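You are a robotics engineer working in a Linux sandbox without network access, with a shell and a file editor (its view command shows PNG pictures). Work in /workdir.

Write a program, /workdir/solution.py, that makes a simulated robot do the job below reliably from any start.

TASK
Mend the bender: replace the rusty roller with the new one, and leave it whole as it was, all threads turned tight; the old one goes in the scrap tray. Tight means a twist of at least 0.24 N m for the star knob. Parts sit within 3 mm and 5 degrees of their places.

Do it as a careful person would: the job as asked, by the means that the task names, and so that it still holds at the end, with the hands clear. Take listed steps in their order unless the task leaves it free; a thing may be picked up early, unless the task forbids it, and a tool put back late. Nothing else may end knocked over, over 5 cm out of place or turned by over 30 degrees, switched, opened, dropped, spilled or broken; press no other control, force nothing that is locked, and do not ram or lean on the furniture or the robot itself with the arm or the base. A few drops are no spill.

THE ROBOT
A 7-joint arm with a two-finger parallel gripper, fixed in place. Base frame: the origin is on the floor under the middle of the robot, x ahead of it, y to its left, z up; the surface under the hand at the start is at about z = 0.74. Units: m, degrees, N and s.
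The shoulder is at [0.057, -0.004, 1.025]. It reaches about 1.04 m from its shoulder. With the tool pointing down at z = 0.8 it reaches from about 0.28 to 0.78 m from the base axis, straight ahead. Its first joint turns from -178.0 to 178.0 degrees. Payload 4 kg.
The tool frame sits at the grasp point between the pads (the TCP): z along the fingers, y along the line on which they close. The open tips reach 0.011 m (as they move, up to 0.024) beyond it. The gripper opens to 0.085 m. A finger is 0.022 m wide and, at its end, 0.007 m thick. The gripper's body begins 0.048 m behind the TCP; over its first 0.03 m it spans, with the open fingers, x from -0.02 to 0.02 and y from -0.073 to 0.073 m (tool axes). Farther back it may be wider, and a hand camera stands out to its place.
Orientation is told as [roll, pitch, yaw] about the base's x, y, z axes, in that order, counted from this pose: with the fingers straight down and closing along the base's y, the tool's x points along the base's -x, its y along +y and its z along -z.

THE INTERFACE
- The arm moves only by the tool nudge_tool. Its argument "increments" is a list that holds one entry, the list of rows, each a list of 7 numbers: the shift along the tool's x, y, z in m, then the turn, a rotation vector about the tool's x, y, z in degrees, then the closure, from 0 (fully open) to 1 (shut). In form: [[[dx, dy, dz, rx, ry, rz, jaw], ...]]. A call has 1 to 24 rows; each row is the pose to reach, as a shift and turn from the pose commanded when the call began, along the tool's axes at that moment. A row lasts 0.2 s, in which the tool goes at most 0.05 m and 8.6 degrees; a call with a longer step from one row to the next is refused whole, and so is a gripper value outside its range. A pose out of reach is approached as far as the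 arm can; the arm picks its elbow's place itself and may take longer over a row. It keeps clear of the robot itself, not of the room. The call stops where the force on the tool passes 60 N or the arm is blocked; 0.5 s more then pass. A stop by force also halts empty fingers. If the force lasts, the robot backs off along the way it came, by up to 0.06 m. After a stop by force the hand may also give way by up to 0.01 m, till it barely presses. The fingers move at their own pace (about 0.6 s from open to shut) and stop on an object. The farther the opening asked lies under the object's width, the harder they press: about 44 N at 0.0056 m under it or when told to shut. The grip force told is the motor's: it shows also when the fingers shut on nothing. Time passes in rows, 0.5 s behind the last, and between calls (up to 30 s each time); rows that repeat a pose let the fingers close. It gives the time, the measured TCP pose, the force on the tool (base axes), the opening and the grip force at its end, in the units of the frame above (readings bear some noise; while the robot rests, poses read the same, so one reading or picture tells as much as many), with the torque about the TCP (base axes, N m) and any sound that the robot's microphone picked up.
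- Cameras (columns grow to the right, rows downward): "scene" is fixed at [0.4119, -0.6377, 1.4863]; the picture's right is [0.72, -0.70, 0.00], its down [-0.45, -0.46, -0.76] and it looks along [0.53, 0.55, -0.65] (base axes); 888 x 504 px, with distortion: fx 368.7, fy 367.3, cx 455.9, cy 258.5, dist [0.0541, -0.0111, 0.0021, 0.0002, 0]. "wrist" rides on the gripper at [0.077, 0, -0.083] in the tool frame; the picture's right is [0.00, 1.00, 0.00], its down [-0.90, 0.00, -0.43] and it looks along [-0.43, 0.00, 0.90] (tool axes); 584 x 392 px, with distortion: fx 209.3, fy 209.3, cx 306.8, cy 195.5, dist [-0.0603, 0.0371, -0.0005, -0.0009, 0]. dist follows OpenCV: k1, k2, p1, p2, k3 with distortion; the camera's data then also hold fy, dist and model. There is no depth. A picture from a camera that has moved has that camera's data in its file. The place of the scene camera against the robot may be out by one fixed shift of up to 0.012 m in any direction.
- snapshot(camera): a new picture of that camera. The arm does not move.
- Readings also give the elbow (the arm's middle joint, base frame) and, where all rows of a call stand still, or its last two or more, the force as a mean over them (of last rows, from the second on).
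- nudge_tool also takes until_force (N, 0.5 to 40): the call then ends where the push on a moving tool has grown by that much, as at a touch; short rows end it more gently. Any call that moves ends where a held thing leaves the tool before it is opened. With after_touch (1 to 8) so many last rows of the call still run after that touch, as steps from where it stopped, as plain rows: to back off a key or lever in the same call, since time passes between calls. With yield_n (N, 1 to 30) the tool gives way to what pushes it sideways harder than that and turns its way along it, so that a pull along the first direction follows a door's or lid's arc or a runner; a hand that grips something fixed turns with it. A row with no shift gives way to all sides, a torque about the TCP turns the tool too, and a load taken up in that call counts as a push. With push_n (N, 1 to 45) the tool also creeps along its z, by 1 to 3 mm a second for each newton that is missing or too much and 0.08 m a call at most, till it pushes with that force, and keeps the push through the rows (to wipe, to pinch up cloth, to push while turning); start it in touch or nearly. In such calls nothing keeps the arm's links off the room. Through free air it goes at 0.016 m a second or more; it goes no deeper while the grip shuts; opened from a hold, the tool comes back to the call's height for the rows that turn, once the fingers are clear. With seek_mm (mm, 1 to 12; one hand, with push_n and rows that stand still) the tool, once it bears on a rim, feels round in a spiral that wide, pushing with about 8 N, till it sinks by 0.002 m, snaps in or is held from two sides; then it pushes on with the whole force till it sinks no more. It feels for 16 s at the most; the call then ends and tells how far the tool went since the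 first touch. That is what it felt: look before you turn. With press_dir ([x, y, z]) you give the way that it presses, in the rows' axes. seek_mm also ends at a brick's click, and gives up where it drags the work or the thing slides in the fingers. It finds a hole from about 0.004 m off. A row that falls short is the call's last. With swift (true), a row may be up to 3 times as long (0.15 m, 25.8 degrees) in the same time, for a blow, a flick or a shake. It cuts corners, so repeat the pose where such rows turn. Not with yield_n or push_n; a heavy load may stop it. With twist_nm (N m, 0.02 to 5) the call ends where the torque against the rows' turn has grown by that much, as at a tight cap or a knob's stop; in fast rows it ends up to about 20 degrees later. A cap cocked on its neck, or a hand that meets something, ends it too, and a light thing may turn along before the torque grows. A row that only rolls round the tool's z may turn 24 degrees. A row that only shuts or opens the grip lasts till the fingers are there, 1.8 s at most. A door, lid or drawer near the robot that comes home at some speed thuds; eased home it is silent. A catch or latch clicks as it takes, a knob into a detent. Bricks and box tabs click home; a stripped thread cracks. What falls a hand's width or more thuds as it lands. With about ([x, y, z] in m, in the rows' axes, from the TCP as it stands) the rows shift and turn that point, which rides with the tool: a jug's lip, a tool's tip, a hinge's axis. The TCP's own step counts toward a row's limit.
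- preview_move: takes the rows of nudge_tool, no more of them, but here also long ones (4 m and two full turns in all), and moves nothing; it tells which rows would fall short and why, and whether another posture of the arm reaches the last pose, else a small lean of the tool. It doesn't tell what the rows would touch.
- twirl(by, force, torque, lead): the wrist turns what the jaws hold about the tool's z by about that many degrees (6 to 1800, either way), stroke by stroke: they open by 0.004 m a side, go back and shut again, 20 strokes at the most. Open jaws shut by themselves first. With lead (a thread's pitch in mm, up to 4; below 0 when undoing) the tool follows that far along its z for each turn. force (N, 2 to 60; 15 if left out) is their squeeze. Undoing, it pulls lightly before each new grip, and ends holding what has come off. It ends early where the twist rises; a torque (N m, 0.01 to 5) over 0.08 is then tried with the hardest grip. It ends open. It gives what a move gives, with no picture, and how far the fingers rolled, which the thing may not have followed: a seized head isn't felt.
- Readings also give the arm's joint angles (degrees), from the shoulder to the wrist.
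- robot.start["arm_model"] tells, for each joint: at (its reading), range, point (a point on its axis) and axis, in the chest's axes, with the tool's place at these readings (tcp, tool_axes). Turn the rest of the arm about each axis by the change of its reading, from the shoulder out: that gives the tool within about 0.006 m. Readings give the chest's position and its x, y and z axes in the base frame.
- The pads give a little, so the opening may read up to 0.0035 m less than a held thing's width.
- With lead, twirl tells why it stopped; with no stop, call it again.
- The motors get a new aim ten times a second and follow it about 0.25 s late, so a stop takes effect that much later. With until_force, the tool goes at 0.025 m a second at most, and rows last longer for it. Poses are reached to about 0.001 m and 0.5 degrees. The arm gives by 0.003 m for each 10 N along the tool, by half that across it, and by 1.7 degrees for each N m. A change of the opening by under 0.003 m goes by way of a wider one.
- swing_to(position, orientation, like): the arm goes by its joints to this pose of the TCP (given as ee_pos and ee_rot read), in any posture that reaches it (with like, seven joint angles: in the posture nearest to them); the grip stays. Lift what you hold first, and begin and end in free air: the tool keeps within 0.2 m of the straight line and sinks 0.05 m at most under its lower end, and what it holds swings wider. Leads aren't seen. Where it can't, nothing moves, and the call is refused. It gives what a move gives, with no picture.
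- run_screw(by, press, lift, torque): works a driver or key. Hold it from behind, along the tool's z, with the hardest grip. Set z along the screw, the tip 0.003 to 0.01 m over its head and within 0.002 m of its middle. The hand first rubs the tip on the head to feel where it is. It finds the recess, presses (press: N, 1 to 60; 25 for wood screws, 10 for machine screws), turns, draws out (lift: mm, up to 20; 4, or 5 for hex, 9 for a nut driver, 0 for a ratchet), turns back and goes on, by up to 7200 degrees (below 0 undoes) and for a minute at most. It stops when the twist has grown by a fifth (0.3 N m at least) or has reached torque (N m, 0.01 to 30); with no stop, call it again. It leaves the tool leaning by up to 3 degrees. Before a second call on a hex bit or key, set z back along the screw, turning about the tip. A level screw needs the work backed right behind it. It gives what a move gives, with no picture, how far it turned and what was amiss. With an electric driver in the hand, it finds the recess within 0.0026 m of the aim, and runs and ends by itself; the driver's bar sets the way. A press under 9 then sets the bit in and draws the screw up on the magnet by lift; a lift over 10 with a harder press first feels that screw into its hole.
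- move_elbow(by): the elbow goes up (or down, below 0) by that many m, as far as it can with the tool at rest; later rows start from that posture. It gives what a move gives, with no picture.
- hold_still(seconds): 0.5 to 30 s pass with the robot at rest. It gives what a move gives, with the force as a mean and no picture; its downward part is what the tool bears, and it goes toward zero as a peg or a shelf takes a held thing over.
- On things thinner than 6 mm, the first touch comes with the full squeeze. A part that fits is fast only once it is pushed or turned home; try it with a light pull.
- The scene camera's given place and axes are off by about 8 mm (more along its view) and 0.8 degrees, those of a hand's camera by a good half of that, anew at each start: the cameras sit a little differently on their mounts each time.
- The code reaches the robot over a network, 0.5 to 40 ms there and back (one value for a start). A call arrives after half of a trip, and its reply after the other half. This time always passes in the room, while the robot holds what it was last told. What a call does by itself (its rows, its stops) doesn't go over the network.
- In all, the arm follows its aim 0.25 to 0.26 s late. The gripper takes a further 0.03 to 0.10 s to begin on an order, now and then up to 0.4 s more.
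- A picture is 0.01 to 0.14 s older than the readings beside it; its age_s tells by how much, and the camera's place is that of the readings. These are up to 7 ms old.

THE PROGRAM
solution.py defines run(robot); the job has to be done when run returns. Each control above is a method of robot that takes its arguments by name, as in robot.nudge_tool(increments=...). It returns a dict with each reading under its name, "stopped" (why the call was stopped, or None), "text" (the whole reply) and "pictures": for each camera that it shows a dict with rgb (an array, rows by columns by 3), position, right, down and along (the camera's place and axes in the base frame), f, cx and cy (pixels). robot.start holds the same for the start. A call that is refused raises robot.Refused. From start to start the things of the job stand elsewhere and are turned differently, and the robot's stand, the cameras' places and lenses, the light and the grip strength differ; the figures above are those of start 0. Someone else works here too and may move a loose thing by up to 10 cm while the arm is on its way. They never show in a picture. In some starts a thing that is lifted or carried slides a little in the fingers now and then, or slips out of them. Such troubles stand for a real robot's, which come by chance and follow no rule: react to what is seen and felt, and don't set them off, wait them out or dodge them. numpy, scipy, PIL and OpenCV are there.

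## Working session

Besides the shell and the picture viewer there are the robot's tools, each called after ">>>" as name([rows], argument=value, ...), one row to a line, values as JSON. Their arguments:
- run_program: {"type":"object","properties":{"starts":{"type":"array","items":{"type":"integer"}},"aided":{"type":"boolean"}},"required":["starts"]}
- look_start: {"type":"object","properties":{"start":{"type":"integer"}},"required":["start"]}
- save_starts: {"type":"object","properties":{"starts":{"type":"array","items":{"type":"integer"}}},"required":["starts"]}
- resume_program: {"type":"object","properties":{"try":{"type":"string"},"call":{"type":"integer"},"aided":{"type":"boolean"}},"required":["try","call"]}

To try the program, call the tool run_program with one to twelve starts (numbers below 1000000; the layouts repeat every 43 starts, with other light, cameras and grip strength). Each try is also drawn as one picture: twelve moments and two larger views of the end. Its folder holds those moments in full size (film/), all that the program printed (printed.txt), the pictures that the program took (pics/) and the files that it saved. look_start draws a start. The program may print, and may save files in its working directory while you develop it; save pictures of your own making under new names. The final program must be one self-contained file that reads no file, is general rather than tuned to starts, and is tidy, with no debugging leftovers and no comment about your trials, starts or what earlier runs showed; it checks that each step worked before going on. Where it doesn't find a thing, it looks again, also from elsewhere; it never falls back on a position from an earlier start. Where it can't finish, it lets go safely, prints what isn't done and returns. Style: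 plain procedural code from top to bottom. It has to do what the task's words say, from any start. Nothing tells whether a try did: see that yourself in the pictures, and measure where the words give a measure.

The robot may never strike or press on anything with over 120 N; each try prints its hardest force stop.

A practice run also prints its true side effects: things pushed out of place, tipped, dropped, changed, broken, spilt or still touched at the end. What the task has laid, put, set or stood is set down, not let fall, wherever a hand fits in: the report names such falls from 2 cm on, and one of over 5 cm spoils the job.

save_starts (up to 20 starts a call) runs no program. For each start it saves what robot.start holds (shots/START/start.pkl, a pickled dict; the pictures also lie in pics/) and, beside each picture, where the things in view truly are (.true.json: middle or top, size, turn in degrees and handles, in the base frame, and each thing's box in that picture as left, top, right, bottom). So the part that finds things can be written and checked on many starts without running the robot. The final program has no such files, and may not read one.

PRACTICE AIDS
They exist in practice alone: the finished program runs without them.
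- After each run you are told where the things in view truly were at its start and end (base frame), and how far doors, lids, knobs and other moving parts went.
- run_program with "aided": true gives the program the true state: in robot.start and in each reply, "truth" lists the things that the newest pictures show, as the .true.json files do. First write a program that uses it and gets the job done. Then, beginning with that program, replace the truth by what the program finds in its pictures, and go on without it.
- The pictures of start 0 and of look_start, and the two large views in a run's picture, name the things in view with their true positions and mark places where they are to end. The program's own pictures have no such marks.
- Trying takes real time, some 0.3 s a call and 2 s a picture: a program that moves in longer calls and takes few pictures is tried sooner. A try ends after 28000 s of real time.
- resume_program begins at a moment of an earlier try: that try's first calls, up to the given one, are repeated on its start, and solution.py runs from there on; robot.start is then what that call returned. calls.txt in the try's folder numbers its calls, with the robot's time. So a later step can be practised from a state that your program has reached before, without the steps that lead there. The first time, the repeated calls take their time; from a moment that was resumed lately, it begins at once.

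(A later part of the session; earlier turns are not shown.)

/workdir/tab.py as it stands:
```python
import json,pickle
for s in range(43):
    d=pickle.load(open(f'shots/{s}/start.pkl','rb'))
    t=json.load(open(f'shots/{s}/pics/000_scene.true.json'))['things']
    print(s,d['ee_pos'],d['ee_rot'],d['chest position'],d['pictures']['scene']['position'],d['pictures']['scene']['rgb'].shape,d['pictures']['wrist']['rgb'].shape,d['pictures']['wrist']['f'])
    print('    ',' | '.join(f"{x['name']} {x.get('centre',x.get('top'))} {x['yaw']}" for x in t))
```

```bash
cd /workdir; sed -i "s/{x\['yaw'\]}/{x.get('yaw')}/" tab.py; python3 tab.py; cat shots/1/pics/000_scene.true.json
python3 - <<'E'
import json,collections
c=collections.defaultdict(set)
for s in range(43):
    for cam in ('scene','wrist'):
        for x in json.load(open(f'/workdir/shots/{s}/pics/000_{cam}.true.json'))['things']:
            c[x['name']].add(tuple(x.get('size',())))
print(c)
E
```

```text
0 [0.3627, -0.2806, 1.0994] [0.0, 0.0, 0.0] [0.0, 0.0, 1.0248] [ 0.4119 -0.6377  1.4863] (504, 888, 3) (392, 584, 3) 209.3
     roller [0.688, 0.083, 0.776] -90.0 | brass collar [0.688, 0.083, 0.799] -90.0 | roller [0.58, 0.256, 0.756] -32.0 | bridge bar [0.688, 0.025, 0.811] -90.0 | star knob [0.688, 0.083, 0.827] -90.0 | star knob [0.688, -0.033, 0.827] -90.0 | rusty roller [0.688, -0.033, 0.776] -90.0 | scrap tray [0.698, -0.305, 0.744] -90.0
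1 [0.4454, 0.311, 1.0669] [0.0, 0.0, 0.0] [0.0001, -0.0, 1.025] [ 0.3935 -0.6341  1.3264] (504, 888, 3) (392, 584, 3) 209.3
     roller [0.638, 0.083, 0.776] -90.0 | brass collar [0.638, 0.083, 0.799] -90.0 | roller [0.44, 0.086, 0.756] 116.0 | brass collar [0.638, -0.033, 0.799] -90.0 | bridge bar [0.638, 0.025, 0.811] -90.0 | star knob [0.638, 0.083, 0.827] -90.0 | star knob [0.638, -0.033, 0.827] -90.0 | rusty roller [0.638, -0.033, 0.776] -90.0 | scrap tray [0.648, -0.305, 0.744] -90.0 | bender crank [0.719, 0.054, 0.823] None
2 [0.4593, 0.0234, 1.0972] [0.0, 0.0, 0.0] [-0.0001, -0.0001, 1.0248] [ 0.0592 -0.4831  1.3293] (504, 888, 3) (392, 584, 3) 209.3
     roller [0.638, 0.083, 0.776] -90.0 | brass collar [0.638, 0.083, 0.799] -90.0 | roller [0.57, 0.226, 0.756] -134.0 | brass collar [0.638, -0.033, 0.799] -90.0 | bridge bar [0.638, 0.025, 0.811] -90.0 | star knob [0.638, 0.083, 0.827] -90.0 | star knob [0.638, -0.033, 0.827] -90.0 | rusty roller [0.638, -0.033, 0.776] -90.0 | scrap tray [0.648, -0.305, 0.744] -90.0 | bender crank [0.719, 0.054, 0.823] None
3 [0.3319, 0.3183, 1.1073] [0.0, 0.0, 0.0] [0.0001, 0.0001, 1.0248] [0.0717 0.6477 1.3354] (504, 888, 3) (392, 584, 3) 209.3
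     roller [0.638, 0.133, 0.776] -90.0 | brass collar [0.638, 0.133, 0.799] -90.0 | roller [0.628, 0.269, 0.756] 177.0 | brass collar [0.638, 0.017, 0.799] -90.0 | bridge bar [0.638, 0.075, 0.811] -90.0 | star knob [0.638, 0.133, 0.827] -90.0 | star knob [0.638, 0.017, 0.827] -90.0 | rusty roller [0.638, 0.017, 0.776] -90.0 | scrap tray [0.648, -0.255, 0.744] -90.0
4 [0.4677, -0.1204, 1.0576] [0.0, 0.0, 0.1] [0.0001, -0.0001, 1.0247] [0.0631 0.4892 1.3261] (504, 888, 3) (392, 584, 3) 209.3
     roller [0.638, 0.133, 0.776] -90.0 | brass collar [0.638, 0.133, 0.799] -90.0 | roller [0.541, 0.397, 0.756] -98.0 | brass collar [0.638, 0.017, 0.799] -90.0 | bridge bar [0.638, 0.075, 0.811] -90.0 | star knob [0.638, 0.133, 0.827] -90.0 | star knob [0.638, 0.017, 0.827] -90.0 | rusty roller [0.638, 0.017, 0.776] -90.0 | scrap tray [0.648, -0.255, 0.744] -90.0 | scrap tray [0.648, -0.255, 0.757] -90.0 | bender crank [0.719, 0.104, 0.823] None
5 [0.4593, -0.0264, 1.0628] [0.0, -0.1, -0.1] [-0.0001, -0.0001, 1.0249] [ 0.4144 -0.6385  1.3279] (504, 888, 3) (392, 584, 3) 209.3
     roller [0.638, 0.183, 0.776] -90.0 | brass collar [0.638, 0.183, 0.799] -90.0 | roller [0.501, 0.351, 0.756] 23.0 | brass collar [0.638, 0.067, 0.799] -90.0 | bridge bar [0.638, 0.125, 0.811] -90.0 | star knob [0.638, 0.183, 0.827] -90.0 | star knob [0.638, 0.067, 0.827] -90.0 | rusty roller [0.638, 0.067, 0.776] -90.0 | scrap tray [0.648, -0.205, 0.744] -90.0 | bender crank [0.719, 0.154, 0.823] None | scrap tray [0.648, -0.205, 0.757] -90.0
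6 [0.468, -0.0771, 1.0633] [0.0, 0.0, 0.0] [0.0, 0.0001, 1.0249] [ 0.0703 -0.4937  1.3337] (504, 888, 3) (392, 584, 3) 209.3
     roller [0.638, 0.083, 0.776] -90.0 | brass collar [0.638, 0.083, 0.799] -90.0 | roller [0.528, 0.133, 0.756] -44.0 | brass collar [0.638, -0.033, 0.799] -90.0 | bridge bar [0.638, 0.025, 0.811] -90.0 | star knob [0.638, 0.083, 0.827] -90.0 | star knob [0.638, -0.033, 0.827] -90.0 | rusty roller [0.638, -0.033, 0.776] -90.0 | scrap tray [0.648, -0.305, 0.744] -90.0 | bender crank [0.719, 0.054, 0.823] None | scrap tray [0.648, -0.305, 0.757] -90.0
7 [0.4585, -0.0385, 1.0674] [0.0, -0.1, -0.1] [-0.0001, -0.0001, 1.0247] [0.0542 0.6335 1.3262] (504, 888, 3) (392, 584, 3) 209.3
     roller [0.688, 0.133, 0.776] -90.0 | brass collar [0.688, 0.133, 0.799] -90.0 | roller [0.668, 0.453, 0.756] -125.0 | brass collar [0.688, 0.017, 0.799] -90.0 | bridge bar [0.688, 0.075, 0.811] -90.0 | star knob [0.688, 0.133, 0.827] -90.0 | star knob [0.688, 0.017, 0.827] -90.0 | rusty roller [0.688, 0.017, 0.776] -90.0 | scrap tray [0.698, -0.255, 0.744] -90.0 | bender crank [0.769, 0.104, 0.823] None
8 [0.4355, 0.148, 1.0361] [0.0, 0.0, 0.0] [-0.0, 0.0, 1.0249] [ 0.0665 -0.5006  1.4857] (504, 888, 3) (392, 584, 3) 209.3
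     roller [0.688, 0.133, 0.776] -90.0 | brass collar [0.688, 0.133, 0.799] -90.0 | roller [0.659, 0.327, 0.756] 82.0 | brass collar [0.688, 0.017, 0.799] -90.0 | bridge bar [0.688, 0.075, 0.811] -90.0 | star knob [0.688, 0.133, 0.827] -90.0 | star knob [0.688, 0.017, 0.827] -90.0 | rusty roller [0.688, 0.017, 0.776] -90.0 | scrap tray [0.698, -0.255, 0.744] -90.0 | bender crank [0.769, 0.104, 0.823] None
9 [0.4074, -0.1031, 1.1023] [0.0, 0.0, 0.0] [-0.0001, -0.0, 1.0249] [ 0.0648 -0.6414  1.3263] (504, 888, 3) (392, 584, 3) 209.3
     roller [0.638, 0.183, 0.776] -90.0 | brass collar [0.638, 0.183, 0.799] -90.0 | roller [0.59, 0.313, 0.756] 92.0 | brass collar [0.638, 0.067, 0.799] -90.0 | bridge bar [0.638, 0.125, 0.811] -90.0 | star knob [0.638, 0.183, 0.827] -90.0 | star knob [0.638, 0.067, 0.827] -90.0 | rusty roller [0.638, 0.067, 0.776] -90.0 | scrap tray [0.648, -0.205, 0.744] -90.0 | scrap tray [0.648, -0.205, 0.757] -90.0
10 [0.3156, -0.3099, 1.0791] [-0.1, 0.0, 0.0] [0.0002, 0.0, 1.0247] [0.2294 0.4847 1.3274] (504, 888, 3) (392, 584, 3) 209.3
     roller [0.638, 0.083, 0.776] -90.0 | brass collar [0.638, 0.083, 0.799] -90.0 | roller [0.687, 0.212, 0.756] 71.0 | brass collar [0.638, -0.033, 0.799] -90.0 | bridge bar [0.638, 0.025, 0.811] -90.0 | star knob [0.638, 0.083, 0.827] -90.0 | star knob [0.638, -0.033, 0.827] -90.0 | rusty roller [0.638, -0.033, 0.776] -90.0 | scrap tray [0.648, -0.305, 0.744] -90.0
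11 [0.4245, 0.2051, 1.0697] [0.1, 0.0, 0.0] [-0.0, 0.0001, 1.0247] [0.0687 0.6488 1.3284] (504, 888, 3) (392, 584, 3) 209.3
     roller [0.638, 0.033, 0.776] -90.0 | brass collar [0.638, 0.033, 0.799] -90.0 | roller [0.672, 0.234, 0.756] 114.0 | brass collar [0.638, -0.083, 0.799] -90.0 | bridge bar [0.638, -0.025, 0.811] -90.0 | star knob [0.638, 0.033, 0.827] -90.0 | star knob [0.638, -0.083, 0.827] -90.0 | rusty roller [0.638, -0.083, 0.776] -90.0 | scrap tray [0.648, -0.355, 0.744] -90.0 | bender crank [0.719, 0.004, 0.823] None
12 [0.4344, 0.2009, 1.0956] [0.1, 0.0, 0.0] [-0.0001, -0.0001, 1.0247] [ 0.2342 -0.6378  1.3286] (504, 888, 3) (392, 584, 3) 209.3
     roller [0.638, -0.017, 0.776] -90.0 | brass collar [0.638, -0.017, 0.799] -90.0 | roller [0.461, -0.064, 0.756] 57.0 | brass collar [0.638, -0.133, 0.799] -90.0 | bridge bar [0.638, -0.075, 0.811] -90.0 | star knob [0.638, -0.017, 0.827] -90.0 | star knob [0.638, -0.133, 0.827] -90.0 | rusty roller [0.638, -0.133, 0.776] -90.0 | scrap tray [0.648, -0.405, 0.744] -90.0
13 [0.4373, -0.1423, 1.0464] [0.0, 0.0, 0.0] [-0.0, 0.0002, 1.0248] [ 0.2285 -0.6352  1.3263] (504, 888, 3) (392, 584, 3) 209.3
     roller [0.688, 0.133, 0.776] -90.0 | brass collar [0.688, 0.133, 0.799] -90.0 | roller [0.537, 0.093, 0.756] -168.0 | brass collar [0.688, 0.017, 0.799] -90.0 | bridge bar [0.688, 0.075, 0.811] -90.0 | star knob [0.688, 0.133, 0.827] -90.0 | star knob [0.688, 0.017, 0.827] -90.0 | rusty roller [0.688, 0.017, 0.776] -90.0 | scrap tray [0.698, -0.255, 0.744] -90.0 | scrap tray [0.698, -0.255, 0.757] -90.0
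14 [0.4538, -0.0749, 1.1161] [0.0, 0.0, 0.0] [-0.0, 0.0, 1.0249] [0.41   0.6313 1.3335] (504, 888, 3) (392, 584, 3) 209.3
     roller [0.638, -0.017, 0.776] -90.0 | brass collar [0.638, -0.017, 0.799] -90.0 | roller [0.731, 0.122, 0.756] -33.0 | bridge bar [0.638, -0.075, 0.811] -90.0 | star knob [0.638, -0.017, 0.827] -90.0 | star knob [0.638, -0.133, 0.827] -90.0 | rusty roller [0.638, -0.133, 0.776] -90.0 | scrap tray [0.648, -0.405, 0.744] -90.0 | bender crank [0.719, -0.046, 0.823] None
15 [0.4598, -0.0012, 1.0872] [0.0, 0.0, 0.0] [0.0, 0.0002, 1.0249] [0.2194 0.4892 1.4812] (504, 888, 3) (392, 584, 3) 209.3
     roller [0.638, 0.183, 0.776] -90.0 | brass collar [0.638, 0.183, 0.799] -90.0 | roller [0.648, 0.311, 0.756] -30.0 | brass collar [0.638, 0.067, 0.799] -90.0 | bridge bar [0.638, 0.125, 0.811] -90.0 | star knob [0.638, 0.183, 0.827] -90.0 | star knob [0.638, 0.067, 0.827] -90.0 | rusty roller [0.638, 0.067, 0.776] -90.0 | scrap tray [0.648, -0.205, 0.744] -90.0 | bender crank [0.719, 0.154, 0.823] None | scrap tray [0.648, -0.205, 0.757] -90.0
16 [0.4254, 0.1745, 1.0655] [0.0, 0.0, 0.0] [-0.0001, -0.0001, 1.0247] [ 0.2294 -0.482   1.3313] (504, 888, 3) (392, 584, 3) 209.3
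     roller [0.638, 0.183, 0.776] -90.0 | brass collar [0.638, 0.183, 0.799] -90.0 | roller [0.505, 0.187, 0.756] -60.0 | brass collar [0.638, 0.067, 0.799] -90.0 | bridge bar [0.638, 0.125, 0.811] -90.0 | star knob [0.638, 0.183, 0.827] -90.0 | star knob [0.638, 0.067, 0.827] -90.0 | rusty roller [0.638, 0.067, 0.776] -90.0 | scrap tray [0.648, -0.205, 0.744] -90.0 | bender crank [0.719, 0.154, 0.823] None
17 [0.4473, 0.1066, 1.1068] [0.0, 0.0, 0.0] [0.0001, -0.0, 1.0249] [ 0.0581 -0.6321  1.3299] (504, 888, 3) (392, 584, 3) 209.3
     roller [0.688, 0.133, 0.776] -90.0 | brass collar [0.688, 0.133, 0.799] -90.0 | roller [0.684, 0.271, 0.756] 169.0 | brass collar [0.688, 0.017, 0.799] -90.0 | bridge bar [0.688, 0.075, 0.811] -90.0 | star knob [0.688, 0.133, 0.827] -90.0 | star knob [0.688, 0.017, 0.827] -90.0 | rusty roller [0.688, 0.017, 0.776] -90.0 | scrap tray [0.698, -0.255, 0.744] -90.0 | bender crank [0.769, 0.104, 0.823] None
18 [0.4311, 0.1602, 1.0714] [0.0, 0.0, 0.0] [0.0, 0.0001, 1.0247] [0.417  0.4994 1.4862] (504, 888, 3) (392, 584, 3) 209.3
     roller [0.688, 0.133, 0.776] -90.0 | brass collar [0.688, 0.133, 0.799] -90.0 | roller [0.737, 0.397, 0.756] -110.0 | brass collar [0.688, 0.017, 0.799] -90.0 | bridge bar [0.688, 0.075, 0.811] -90.0 | star knob [0.688, 0.133, 0.827] -90.0 | star knob [0.688, 0.017, 0.827] -90.0 | rusty roller [0.688, 0.017, 0.776] -90.0 | scrap tray [0.698, -0.255, 0.744] -90.0 | bender crank [0.769, 0.104, 0.823] None
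19 [0.5087, -0.1911, 1.0351] [0.0, 0.0, 0.0] [-0.0, 0.0, 1.0249] [0.0653 0.4855 1.3333] (504, 888, 3) (392, 584, 3) 209.3
     roller [0.688, 0.133, 0.776] -90.0 | brass collar [0.688, 0.133, 0.799] -90.0 | roller [0.762, 0.273, 0.756] 110.0 | brass collar [0.688, 0.017, 0.799] -90.0 | bridge bar [0.688, 0.075, 0.811] -90.0 | star knob [0.688, 0.133, 0.827] -90.0 | star knob [0.688, 0.017, 0.827] -90.0 | rusty roller [0.688, 0.017, 0.776] -90.0 | scrap tray [0.698, -0.255, 0.744] -90.0 | scrap tray [0.698, -0.255, 0.757] -90.0 | bender crank [0.769, 0.104, 0.823] None
20 [0.4525, -0.0808, 1.0895] [0.0, 0.0, 0.0] [0.0, -0.0, 1.0248] [ 0.2198 -0.6327  1.3266] (504, 888, 3) (392, 584, 3) 209.3
     roller [0.638, 0.133, 0.776] -90.0 | brass collar [0.638, 0.133, 0.799] -90.0 | roller [0.469, 0.136, 0.756] -41.0 | brass collar [0.638, 0.017, 0.799] -90.0 | bridge bar [0.638, 0.075, 0.811] -90.0 | star knob [0.638, 0.133, 0.827] -90.0 | star knob [0.638, 0.017, 0.827] -90.0 | rusty roller [0.638, 0.017, 0.776] -90.0 | scrap tray [0.648, -0.255, 0.744] -90.0 | bender crank [0.719, 0.104, 0.823] None | scrap tray [0.648, -0.255, 0.757] -90.0
21 [0.425, -0.0097, 1.0776] [0.0, -0.1, -0.1] [-0.0001, -0.0, 1.0249] [0.224  0.6304 1.3307] (504, 888, 3) (392, 584, 3) 209.3
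     roller [0.638, 0.033, 0.776] -90.0 | brass collar [0.638, 0.033, 0.799] -90.0 | roller [0.691, 0.159, 0.756] -163.0 | brass collar [0.638, -0.083, 0.799] -90.0 | bridge bar [0.638, -0.025, 0.811] -90.0 | star knob [0.638, 0.033, 0.827] -90.0 | star knob [0.638, -0.083, 0.827] -90.0 | rusty roller [0.638, -0.083, 0.776] -90.0 | scrap tray [0.648, -0.355, 0.744] -90.0 | bender crank [0.719, 0.004, 0.823] None
22 [0.481, 0.2529, 1.0165] [0.0, 0.0, 0.0] [0.0, 0.0, 1.0249] [ 0.0547 -0.6337  1.3262] (504, 888, 3) (392, 584, 3) 209.3
     roller [0.638, 0.083, 0.776] -90.0 | brass collar [0.638, 0.083, 0.799] -90.0 | roller [0.469, -0.091, 0.756] -102.0 | brass collar [0.638, -0.033, 0.799] -90.0 | bridge bar [0.638, 0.025, 0.811] -90.0 | star knob [0.638, 0.083, 0.827] -90.0 | star knob [0.638, -0.033, 0.827] -90.0 | rusty roller [0.638, -0.033, 0.776] -90.0 | scrap tray [0.648, -0.305, 0.744] -90.0 | bender crank [0.719, 0.054, 0.823] None
23 [0.3961, -0.2335, 1.1266] [0.0, 0.0, 0.0] [-0.0, -0.0001, 1.0248] [0.0663 0.4882 1.3309] (504, 888, 3) (392, 584, 3) 209.3
     roller [0.638, 0.183, 0.776] -90.0 | brass collar [0.638, 0.183, 0.799] -90.0 | roller [0.6, 0.313, 0.756] -6.0 | brass collar [0.638, 0.067, 0.799] -90.0 | bridge bar [0.638, 0.125, 0.811] -90.0 | star knob [0.638, 0.183, 0.827] -90.0 | star knob [0.638, 0.067, 0.827] -90.0 | rusty roller [0.638, 0.067, 0.776] -90.0 | scrap tray [0.648, -0.205, 0.744] -90.0
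24 [0.4244, -0.3222, 1.1044] [0.0, 0.0, 0.0] [0.0, 0.0001, 1.0247] [ 0.0548 -0.6334  1.3264] (504, 888, 3) (392, 584, 3) 209.3
     roller [0.638, 0.183, 0.776] -90.0 | brass collar [0.638, 0.183, 0.799] -90.0 | roller [0.515, 0.159, 0.756] -40.0 | brass collar [0.638, 0.067, 0.799] -90.0 | bridge bar [0.638, 0.125, 0.811] -90.0 | star knob [0.638, 0.183, 0.827] -90.0 | star knob [0.638, 0.067, 0.827] -90.0 | rusty roller [0.638, 0.067, 0.776] -90.0 | scrap tray [0.648, -0.205, 0.744] -90.0 | scrap tray [0.648, -0.205, 0.757] -90.0
25 [0.4496, -0.3053, 1.0673] [0.0, 0.0, 0.0] [0.0001, -0.0001, 1.0248] [0.0546 0.4831 1.3267] (504, 888, 3) (392, 584, 3) 209.3
     roller [0.638, 0.083, 0.776] -90.0 | brass collar [0.638, 0.083, 0.799] -90.0 | roller [0.549, 0.115, 0.756] -111.0 | brass collar [0.638, -0.033, 0.799] -90.0 | bridge bar [0.638, 0.025, 0.811] -90.0 | star knob [0.638, 0.083, 0.827] -90.0 | star knob [0.638, -0.033, 0.827] -90.0 | rusty roller [0.638, -0.033, 0.776] -90.0 | scrap tray [0.648, -0.305, 0.744] -90.0 | scrap tray [0.648, -0.305, 0.757] -90.0
26 [0.4104, -0.2838, 1.0261] [0.0, 0.0, 0.0] [-0.0001, 0.0001, 1.0246] [0.0712 0.6437 1.337 ] (504, 888, 3) (392, 584, 3) 209.3
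     roller [0.638, -0.017, 0.776] -90.0 | brass collar [0.638, -0.017, 0.799] -90.0 | roller [0.552, 0.084, 0.756] -110.0 | brass collar [0.638, -0.133, 0.799] -90.0 | bridge bar [0.638, -0.075, 0.811] -90.0 | star knob [0.638, -0.017, 0.827] -90.0 | star knob [0.638, -0.133, 0.827] -90.0 | rusty roller [0.638, -0.133, 0.776] -90.0 | scrap tray [0.648, -0.405, 0.744] -90.0 | scrap tray [0.648, -0.405, 0.757] -90.0 | bender crank [0.719, -0.046, 0.823] None
27 [0.4477, -0.1043, 1.0612] [0.0, 0.0, 0.0] [0.0, -0.0001, 1.0247] [ 0.0574 -0.6384  1.4832] (504, 888, 3) (392, 584, 3) 209.3
     roller [0.638, 0.033, 0.776] -90.0 | brass collar [0.638, 0.033, 0.799] -90.0 | roller [0.545, 0.125, 0.756] -114.0 | brass collar [0.638, -0.083, 0.799] -90.0 | bridge bar [0.638, -0.025, 0.811] -90.0 | star knob [0.638, 0.033, 0.827] -90.0 | star knob [0.638, -0.083, 0.827] -90.0 | rusty roller [0.638, -0.083, 0.776] -90.0 | scrap tray [0.648, -0.355, 0.744] -90.0 | bender crank [0.719, 0.004, 0.823] None | scrap tray [0.648, -0.355, 0.757] -90.0
28 [0.4786, -0.1522, 1.0342] [0.0, 0.0, 0.0] [0.0, -0.0002, 1.0249] [ 0.0712 -0.4966  1.3342] (504, 888, 3) (392, 584, 3) 209.3
     roller [0.688, -0.017, 0.776] -90.0 | brass collar [0.688, -0.017, 0.799] -90.0 | roller [0.716, 0.119, 0.756] 66.0 | brass collar [0.688, -0.133, 0.799] -90.0 | bridge bar [0.688, -0.075, 0.811] -90.0 | star knob [0.688, -0.017, 0.827] -90.0 | star knob [0.688, -0.133, 0.827] -90.0 | rusty roller [0.688, -0.133, 0.776] -90.0 | scrap tray [0.698, -0.405, 0.744] -90.0 | bender crank [0.769, -0.046, 0.823] None | scrap tray [0.698, -0.405, 0.757] -90.0
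29 [0.4576, 0.0442, 1.0398] [0.0, 0.0, 0.0] [-0.0001, -0.0001, 1.0249] [ 0.4137 -0.6366  1.3291] (504, 888, 3) (392, 584, 3) 209.3
     roller [0.638, 0.183, 0.776] -90.0 | roller [0.409, 0.225, 0.756] 142.0 | brass collar [0.638, 0.067, 0.799] -90.0 | bridge bar [0.638, 0.125, 0.811] -90.0 | star knob [0.638, 0.183, 0.827] -90.0 | star knob [0.638, 0.067, 0.827] -90.0 | rusty roller [0.638, 0.067, 0.776] -90.0 | scrap tray [0.648, -0.205, 0.744] -90.0 | bender crank [0.719, 0.154, 0.823] None | scrap tray [0.648, -0.205, 0.757] -90.0
30 [0.5125, 0.1424, 1.109] [0.0, -0.1, 0.0] [-0.0002, 0.0, 1.0247] [ 0.3934 -0.633   1.3278] (504, 888, 3) (392, 584, 3) 209.3
     roller [0.688, 0.133, 0.776] -90.0 | brass collar [0.688, 0.133, 0.799] -90.0 | roller [0.509, 0.141, 0.756] -49.0 | brass collar [0.688, 0.017, 0.799] -90.0 | bridge bar [0.688, 0.075, 0.811] -90.0 | star knob [0.688, 0.133, 0.827] -90.0 | star knob [0.688, 0.017, 0.827] -90.0 | rusty roller [0.688, 0.017, 0.776] -90.0 | scrap tray [0.698, -0.255, 0.744] -90.0 | bender crank [0.769, 0.104, 0.823] None
31 [0.4258, 0.1733, 1.0927] [0.0, 0.0, 0.0] [0.0, 0.0001, 1.025] [0.0659 0.5034 1.3253] (504, 888, 3) (392, 584, 3) 209.3
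     roller [0.688, 0.133, 0.776] -90.0 | brass collar [0.688, 0.133, 0.799] -90.0 | roller [0.564, 0.254, 0.756] 139.0 | brass collar [0.688, 0.017, 0.799] -90.0 | bridge bar [0.688, 0.075, 0.811] -90.0 | star knob [0.688, 0.133, 0.827] -90.0 | star knob [0.688, 0.017, 0.827] -90.0 | rusty roller [0.688, 0.017, 0.776] -90.0 | scrap tray [0.698, -0.255, 0.744] -90.0 | bender crank [0.769, 0.104, 0.823] None
32 [0.4583, -0.0403, 1.0971] [0.0, -0.1, -0.1] [0.0002, 0.0, 1.0249] [0.2216 0.6316 1.3281] (504, 888, 3) (392, 584, 3) 209.3
     roller [0.638, 0.083, 0.776] -90.0 | brass collar [0.638, 0.083, 0.799] -90.0 | roller [0.469, 0.231, 0.756] 134.0 | brass collar [0.638, -0.033, 0.799] -90.0 | bridge bar [0.638, 0.025, 0.811] -90.0 | star knob [0.638, 0.083, 0.827] -90.0 | star knob [0.638, -0.033, 0.827] -90.0 | rusty roller [0.638, -0.033, 0.776] -90.0 | scrap tray [0.648, -0.305, 0.744] -90.0 | bender crank [0.719, 0.054, 0.823] None
33 [0.2687, 0.3732, 1.0377] [0.0, 0.0, 0.0] [-0.0, 0.0, 1.0247] [ 0.4134 -0.6345  1.3316] (504, 888, 3) (392, 584, 3) 209.3
     roller [0.638, 0.183, 0.776] -90.0 | brass collar [0.638, 0.183, 0.799] -90.0 | roller [0.683, 0.338, 0.756] 71.0 | brass collar [0.638, 0.067, 0.799] -90.0 | bridge bar [0.638, 0.125, 0.811] -90.0 | star knob [0.638, 0.183, 0.827] -90.0 | star knob [0.638, 0.067, 0.827] -90.0 | rusty roller [0.638, 0.067, 0.776] -90.0 | scrap tray [0.648, -0.205, 0.744] -90.0
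34 [0.2452, 0.385, 1.1092] [0.0, 0.0, 0.0] [-0.0001, -0.0, 1.0247] [ 0.2142 -0.4822  1.3284] (504, 888, 3) (392, 584, 3) 209.3
     roller [0.638, 0.283, 0.776] -90.0 | brass collar [0.638, 0.283, 0.799] -90.0 | roller [0.526, 0.414, 0.756] 83.0 | brass collar [0.638, 0.167, 0.799] -90.0 | bridge bar [0.638, 0.225, 0.811] -90.0 | star knob [0.638, 0.283, 0.827] -90.0 | star knob [0.638, 0.167, 0.827] -90.0 | rusty roller [0.638, 0.167, 0.776] -90.0 | scrap tray [0.648, -0.105, 0.744] -90.0
35 [0.454, -0.0726, 1.1017] [0.0, 0.0, 0.0] [0.0, -0.0003, 1.0247] [ 0.058  -0.4868  1.4846] (504, 888, 3) (392, 584, 3) 209.3
     roller [0.638, -0.017, 0.776] -90.0 | brass collar [0.638, -0.017, 0.799] -90.0 | roller [0.68, 0.169, 0.756] -135.0 | brass collar [0.638, -0.133, 0.799] -90.0 | bridge bar [0.638, -0.075, 0.811] -90.0 | star knob [0.638, -0.017, 0.827] -90.0 | star knob [0.638, -0.133, 0.827] -90.0 | rusty roller [0.638, -0.133, 0.776] -90.0 | scrap tray [0.648, -0.405, 0.744] -90.0 | bender crank [0.719, -0.046, 0.823] None
36 [0.4534, -0.0766, 1.1074] [0.0, 0.0, 0.0] [0.0001, -0.0, 1.0248] [0.0636 0.6389 1.4869] (504, 888, 3) (392, 584, 3) 209.3
     roller [0.688, 0.133, 0.776] -90.0 | brass collar [0.688, 0.133, 0.799] -90.0 | roller [0.719, 0.251, 0.756] 87.0 | brass collar [0.688, 0.017, 0.799] -90.0 | bridge bar [0.688, 0.075, 0.811] -90.0 | star knob [0.688, 0.133, 0.827] -90.0 | star knob [0.688, 0.017, 0.827] -90.0 | rusty roller [0.688, 0.017, 0.776] -90.0 | scrap tray [0.698, -0.255, 0.744] -90.0
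37 [0.4517, -0.0848, 1.0405] [0.0, 0.0, 0.0] [0.0001, 0.0002, 1.0248] [0.0498 0.6299 1.331 ] (504, 888, 3) (392, 584, 3) 209.3
     roller [0.688, 0.133, 0.776] -90.0 | brass collar [0.688, 0.133, 0.799] -90.0 | roller [0.522, -0.016, 0.756] 35.0 | brass collar [0.688, 0.017, 0.799] -90.0 | bridge bar [0.688, 0.075, 0.811] -90.0 | star knob [0.688, 0.133, 0.827] -90.0 | star knob [0.688, 0.017, 0.827] -90.0 | rusty roller [0.688, 0.017, 0.776] -90.0 | scrap tray [0.698, -0.255, 0.744] -90.0 | scrap tray [0.698, -0.255, 0.757] -90.0 | bender crank [0.769, 0.104, 0.823] None
38 [0.459, 0.0266, 1.1076] [0.0, 0.0, 0.0] [-0.0, -0.0, 1.0248] [0.0638 0.4994 1.4831] (504, 888, 3) (392, 584, 3) 209.3
     roller [0.688, 0.033, 0.776] -90.0 | brass collar [0.688, 0.033, 0.799] -90.0 | roller [0.711, 0.334, 0.756] 145.0 | brass collar [0.688, -0.083, 0.799] -90.0 | bridge bar [0.688, -0.025, 0.811] -90.0 | star knob [0.688, 0.033, 0.827] -90.0 | star knob [0.688, -0.083, 0.827] -90.0 | rusty roller [0.688, -0.083, 0.776] -90.0 | scrap tray [0.698, -0.355, 0.744] -90.0 | bender crank [0.769, 0.004, 0.823] None
39 [0.3758, -0.2259, 1.091] [0.0, 0.0, 0.0] [0.0, -0.0002, 1.025] [0.0709 0.6434 1.336 ] (504, 888, 3) (392, 584, 3) 209.3
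     roller [0.688, 0.033, 0.776] -90.0 | brass collar [0.688, 0.033, 0.799] -90.0 | roller [0.716, 0.23, 0.756] 53.0 | brass collar [0.688, -0.083, 0.799] -90.0 | bridge bar [0.688, -0.025, 0.811] -90.0 | star knob [0.688, 0.033, 0.827] -90.0 | star knob [0.688, -0.083, 0.827] -90.0 | rusty roller [0.688, -0.083, 0.776] -90.0 | scrap tray [0.698, -0.355, 0.744] -90.0
40 [0.0544, -0.4547, 1.0492] [0.0, 0.0, 0.0] [-0.0001, 0.0001, 1.0247] [ 0.2241 -0.6446  1.4795] (504, 888, 3) (392, 584, 3) 209.3
     roller [0.439, -0.463, 0.776] -135.0 | brass collar [0.439, -0.463, 0.799] -135.0 | roller [0.625, -0.463, 0.756] 75.0 | brass collar [0.357, -0.545, 0.799] -135.0 | bridge bar [0.398, -0.504, 0.811] -135.0 | star knob [0.439, -0.463, 0.827] -135.0 | star knob [0.357, -0.545, 0.827] -135.0 | rusty roller [0.357, -0.545, 0.776] -135.0 | scrap tray [0.172, -0.745, 0.744] -135.0 | scrap tray [0.172, -0.745, 0.757] -135.0
41 [0.4497, 0.0675, 1.0809] [0.0, 0.0, 0.0] [-0.0002, -0.0001, 1.0249] [ 0.2387 -0.6419  1.3316] (504, 888, 3) (392, 584, 3) 209.3
     roller [0.638, 0.183, 0.776] -90.0 | brass collar [0.638, 0.183, 0.799] -90.0 | roller [0.504, 0.201, 0.756] -176.0 | brass collar [0.638, 0.067, 0.799] -90.0 | bridge bar [0.638, 0.125, 0.811] -90.0 | star knob [0.638, 0.183, 0.827] -90.0 | star knob [0.638, 0.067, 0.827] -90.0 | rusty roller [0.638, 0.067, 0.776] -90.0 | scrap tray [0.648, -0.205, 0.744] -90.0 | bender crank [0.719, 0.154, 0.823] None
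42 [0.3766, 0.2749, 1.1263] [0.0, 0.0, 0.0] [0.0001, 0.0, 1.0249] [ 0.4101 -0.6343  1.3284] (504, 888, 3) (392, 584, 3) 209.3
     roller [0.688, 0.083, 0.776] -90.0 | brass collar [0.688, 0.083, 0.799] -90.0 | roller [0.696, 0.278, 0.756] 169.0 | brass collar [0.688, -0.033, 0.799] -90.0 | bridge bar [0.688, 0.025, 0.811] -90.0 | star knob [0.688, 0.083, 0.827] -90.0 | star knob [0.688, -0.033, 0.827] -90.0 | rusty roller [0.688, -0.033, 0.776] -90.0 | scrap tray [0.698, -0.305, 0.744] -90.0
{"time_s": 0.0, "things": [{"name": "roller", "centre": [0.638, 0.083, 0.776], "size": [0.052, 0.052, 0.032], "yaw": -90.0, "tilt": 0, "foot_top_z": [0.76, 0.792], "box": [642, 264, 656, 287]}, {"name": "brass collar", "centre": [0.638, 0.083, 0.799], "size": [0.03, 0.03, 0.014], "yaw": -90.0, "tilt": 0, "foot_top_z": [0.792, 0.806]}, {"name": "roller", "centre": [0.44, 0.086, 0.756], "size": [0.052, 0.052, 0.032], "yaw": 116.0, "tilt": 0, "foot_top_z": [0.74, 0.772], "box": [558, 252, 581, 272]}, {"name": "brass collar", "centre": [0.638, -0.033, 0.799], "size": [0.03, 0.03, 0.014], "yaw": -90.0, "tilt": 0, "foot_top_z": [0.792, 0.806], "box": [654, 298, 669, 310]}, {"name": "bridge bar", "centre": [0.638, 0.025, 0.811], "size": [0.164, 0.03, 0.008], "yaw": -90.0, "tilt": 0, "foot_top_z": [0.807, 0.815], "box": [653, 257, 676, 310]}, {"name": "star knob", "centre": [0.638, 0.083, 0.827], "size": [0.036, 0.034, 0.024], "yaw": -90.0, "tilt": 0, "foot_top_z": [0.815, 0.839], "box": [655, 252, 675, 267]}, {"name": "star knob", "centre": [0.638, -0.033, 0.827], "size": [0.036, 0.034, 0.024], "yaw": -90.0, "tilt": 0, "foot_top_z": [0.815, 0.839], "box": [659, 284, 681, 302]}, {"name": "rusty roller", "centre": [0.638, -0.033, 0.776], "size": [0.052, 0.052, 0.032], "yaw": -90.0, "tilt": 0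, "foot_top_z": [0.76, 0.792], "box": [643, 296, 676, 323]}, {"name": "scrap tray", "top": [0.648, -0.305, 0.744], "size": [0.144, 0.114], "yaw": -90.0}, {"name": "bender crank", "centre": [0.719, 0.054, 0.823], "handles": [[0.762, 0.122, 0.895]], "moves": "turns", "axis": [0.0, 0.0, 1.0], "pivot": [0.7, 0.025, 0.74], "now": 0.0, "shut_open": [0.0, 360.0], "box": [675, 225, 758, 313]}]}defaultdict(<class 'set'>, {'roller': {(0.052, 0.052, 0.032)}, 'brass collar': {(0.03, 0.03, 0.014)}, 'bridge bar': {(0.164, 0.03, 0.008)}, 'star knob': {(0.036, 0.034, 0.024)}, 'rusty roller': {(0.052, 0.052, 0.032)}, 'scrap tray': {(0.144, 0.114), (0.15, 0.12, 0.035)}, 'bender crank': {()}})
```

```bash
cd /workdir; mkdir -p v; cat > mont.py <<'E'
import json,pickle,cv2,numpy as np
ims=[]
for s in range(43):
    d=pickle.load(open(f'shots/{s}/start.pkl','rb'))
    t=json.load(open(f'shots/{s}/pics/000_scene.true.json'))['things']
    b=[x for x in t if x['name']=='bridge bar'][0]['box']
    cx,cy=(b[0]+b[2])//2,(b[1]+b[3])//2
    im=cv2.copyMakeBorder(d['pictures']['scene']['rgb'][...,::-1],100,100,100,100,cv2.BORDER_CONSTANT)
    c=im[cy+100-60:cy+100+60,cx+100-60:cx+100+60]
    c=cv2.resize(c,None,fx=2,fy=2,interpolation=cv2.INTER_CUBIC)
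    cv2.putText(c,str(s),(4,18),0,0.6,(0,255,0),2)
    ims.append(c)
while len(ims)%8: ims.append(ims[0]*0)
cv2.imwrite('v/m1.png',np.vstack([np.hstack(ims[i:i+8]) for i in range(0,len(ims),8)]))
ims=[]
for s in [1,2,4,8,14,21,40,34,19]:
    d=pickle.load(open(f'shots/{s}/start.pkl','rb'))
    ims.append(d['pictures']['wrist']['rgb'][...,::-1])
cv2.imwrite('v/m2.png',np.vstack([np.hstack(ims[i:i+3]) for i in range(0,len(ims),3)]))
E
python3 mont.py
```

```text
(no output)
```

View /workdir/v/m1.png

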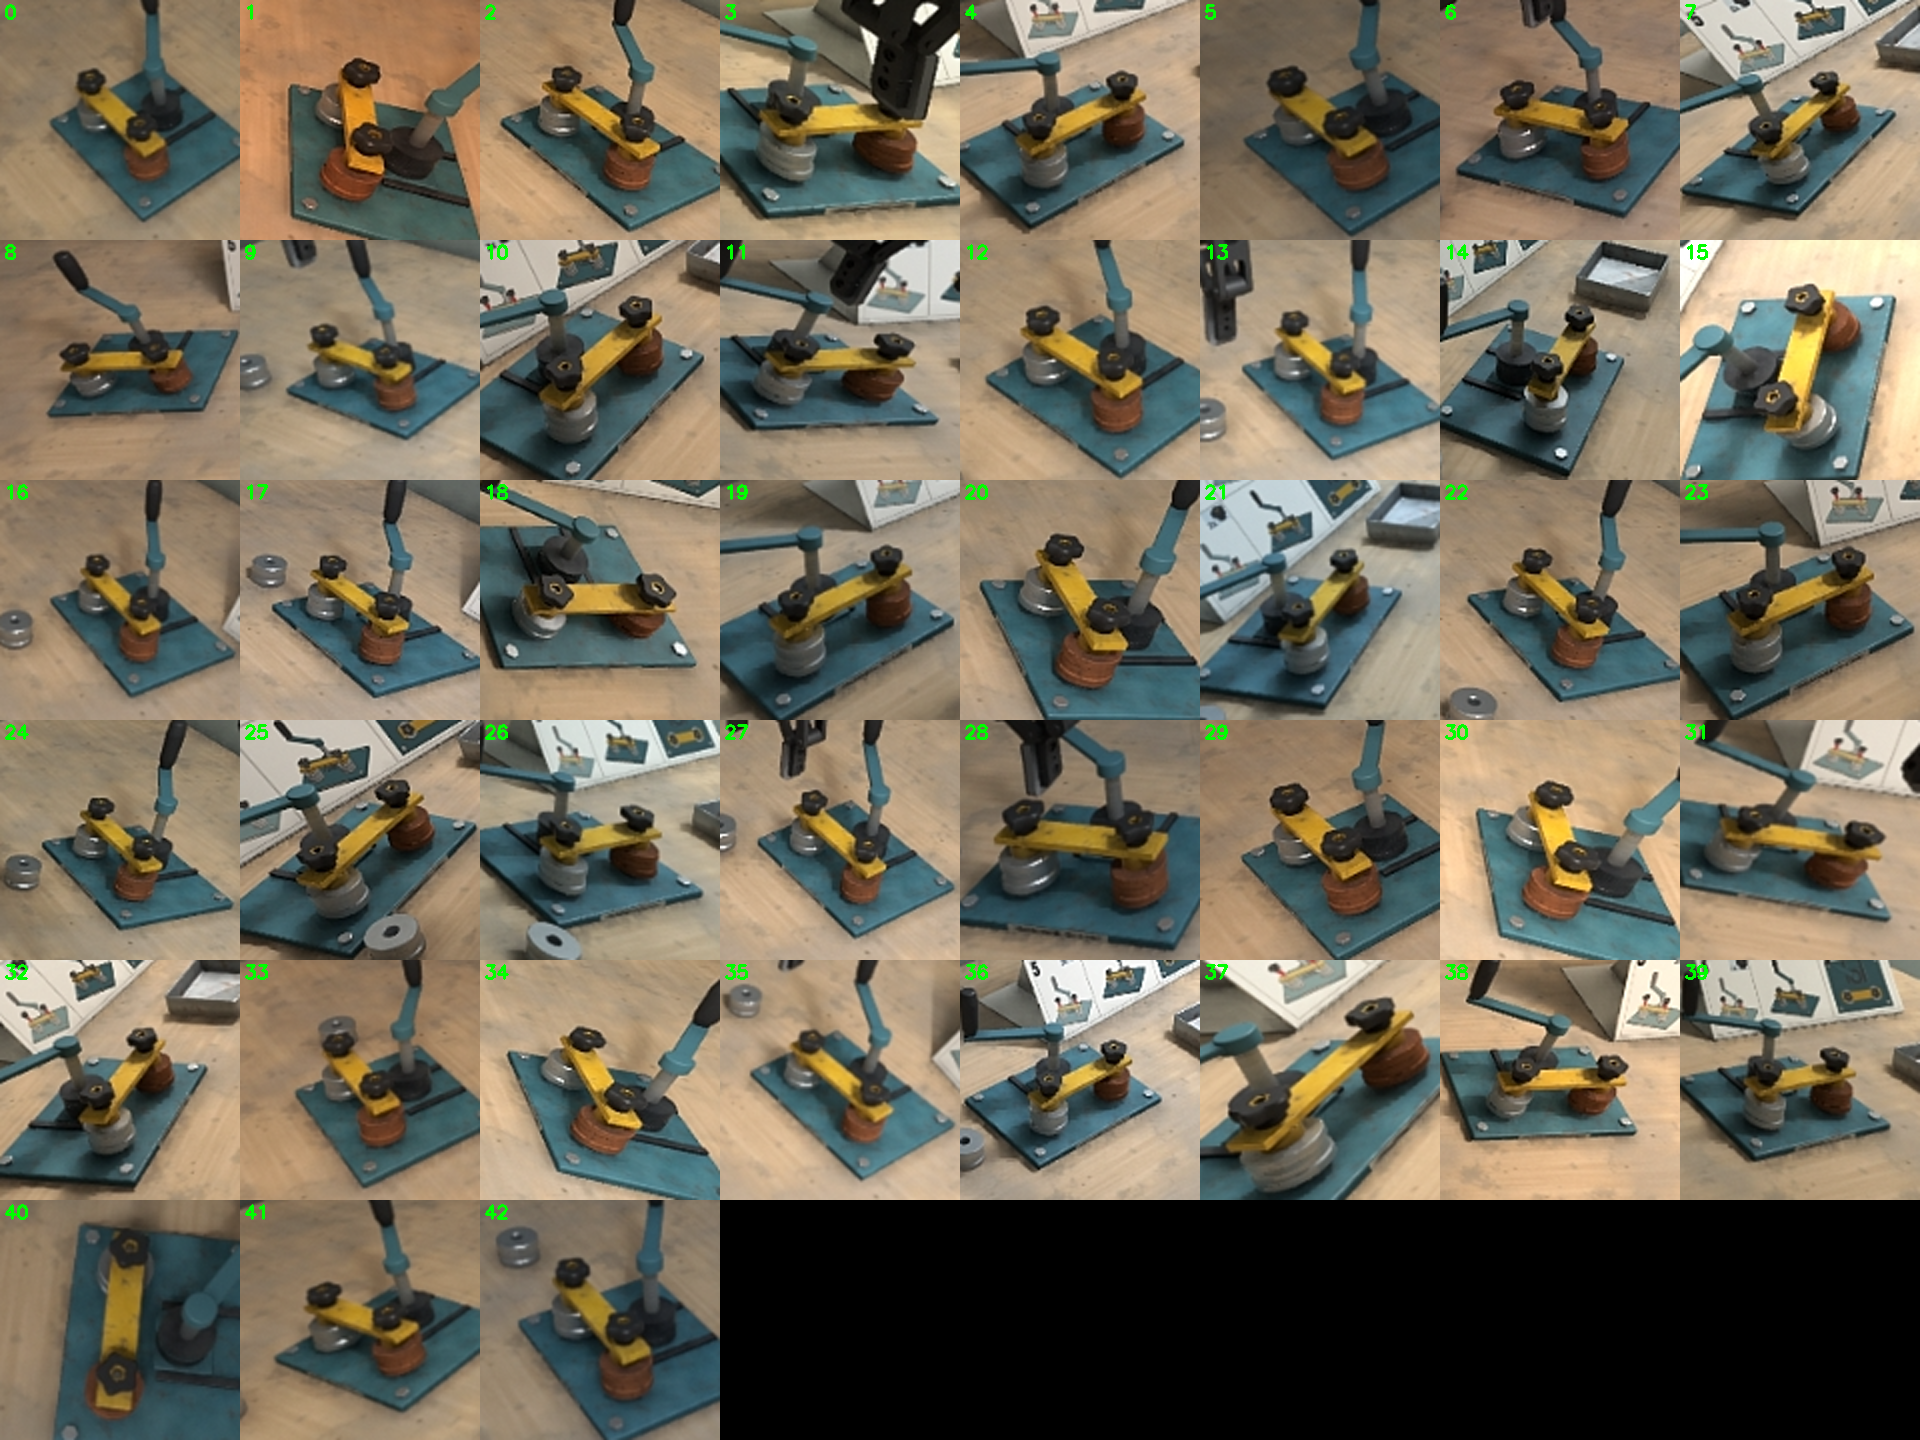

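View /workdir/v/m2.png

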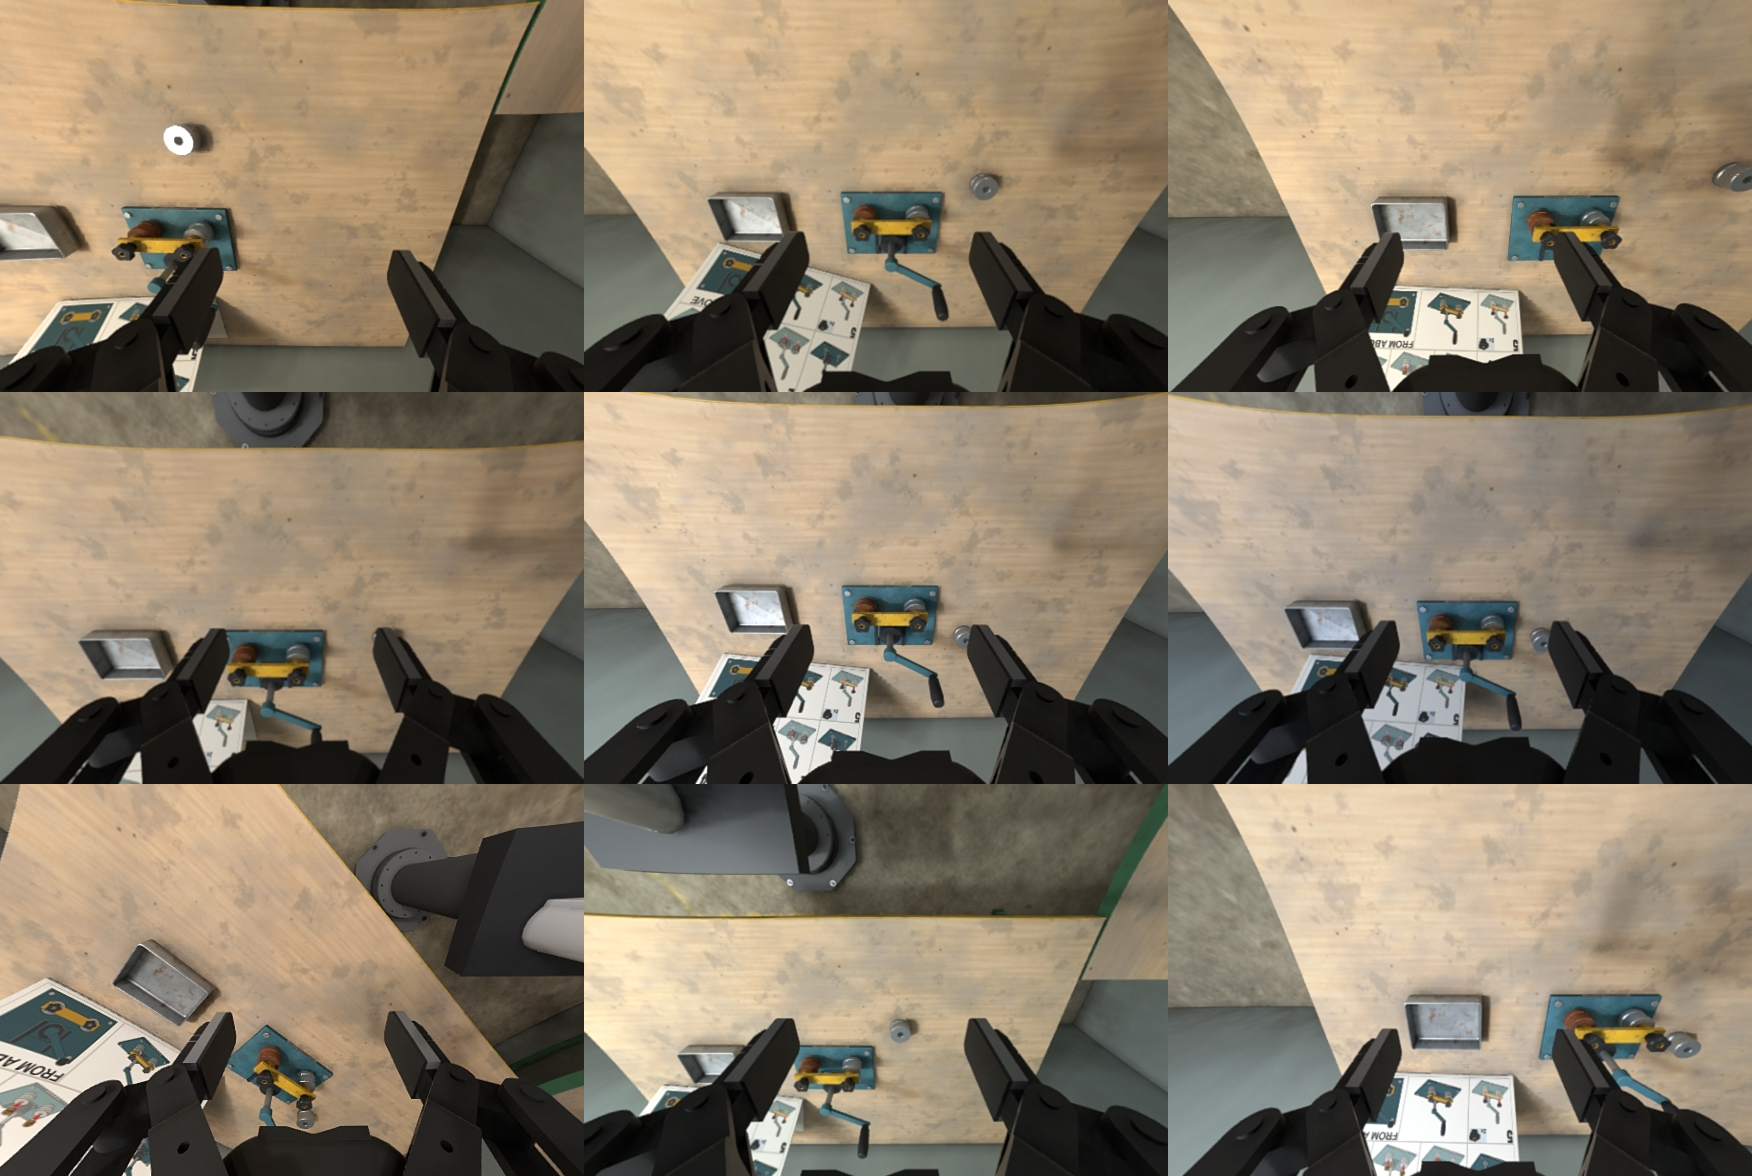

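```bash
cd /workdir; cat > lib.py <<'E'
import numpy as np, cv2, pickle
from scipy.spatial.transform import Rotation as Rot
R0=np.diag([-1.,1.,-1.])
S={}
def orient(roll=0,pitch=0,yaw=0):
    return Rot.from_euler('xyz',[roll,pitch,yaw],degrees=True).as_matrix()@R0
def pose(r=None):
    r=r or S['r']
    return np.array(r['ee_pos'],float),orient(*r['ee_rot'])
def note(r,tag=''):
    S['r']=r
    print(tag,'t',r['time_s'],'p',r['ee_pos'],'r',r['ee_rot'],'F',r['force'],'T',r['torque'],'w',r['width'],'g',r['grasp_force'],'stop',r['stopped'],'j',r.get('joint angles'))
    return r
def go(robot,p,R,jaw=None,step=0.04,turn=8,tag='go',hold=0,**kw):
    if jaw is not None: S['jaw']=jaw
    while True:
        p0,Q=pose()
        d=Q.T@(np.array(p)-p0); w=Rot.from_matrix(Q.T@R).as_rotvec(degrees=True)
        n=max(1,int(np.ceil(max(np.linalg.norm(d)/step,np.linalg.norm(w)/turn))))
        m=min(n,24-hold)
        rows=[[*map(float,d*k/n),*map(float,w*k/n),S['jaw']] for k in range(1,m+1)]
        rows+=[rows[-1]]*hold
        r=note(robot.nudge_tool(increments=[rows],**kw),tag)
        if m==n or r['stopped']: return r
def snap(robot,name,cam='wrist'):
    r=robot.snapshot(camera=cam)
    pic=r['pictures'][cam]
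    pickle.dump(dict(pic=pic,ee_pos=S['r']['ee_pos'],ee_rot=S['r']['ee_rot'],truth=r.get('truth')),open(name+'.pkl','wb'))
    cv2.imwrite(name+'.png',pic['rgb'][...,::-1])
    return r
E
cat lib.py > solution.py; cat >> solution.py <<'E'
def run(robot):
    S['r']=robot.start; S['jaw']=0
    print(robot.start['truth'])
    c=np.array([0.638,0.025,0.811])
    r=go(robot,[0.55,0.025,1.0],orient()); print(r['text']); print(r.keys())
    r=snap(robot,'a0'); print(r['text']); print(r.keys())
    go(robot,c+[0,0,0.08],orient()); snap(robot,'a1'); snap(robot,'s1','scene')
    go(robot,c+[0,-0.058,0.05],orient()); snap(robot,'a2')
    go(robot,c+[-0.08,-0.058,0.05],orient())
    go(robot,c+[-0.06,-0.058,0.0],orient(0,-45,0)); snap(robot,'a3')
    go(robot,c+[-0.06,0.058,0.0],orient(0,-45,0)); snap(robot,'a4')
    go(robot,c+[-0.06,0.058,0.15],orient(0,-45,0))
    go(robot,[0.70,-0.2,0.95],orient(0,-30,0)); snap(robot,'a5')
    go(robot,[0.74,-0.12,1.0],orient(0,-20,0)); snap(robot,'a6')
    go(robot,[0.72,-0.3,0.95],orient(0,-20,0)); snap(robot,'a7')
    go(robot,[0.45,-0.45,1.15],orient(0,0,0)); snap(robot,'s2','scene')
    go(robot,[0.45,-0.45,1.15],orient(0,0,90)); snap(robot,'s3','scene')
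E
```

```text
(no output)
```

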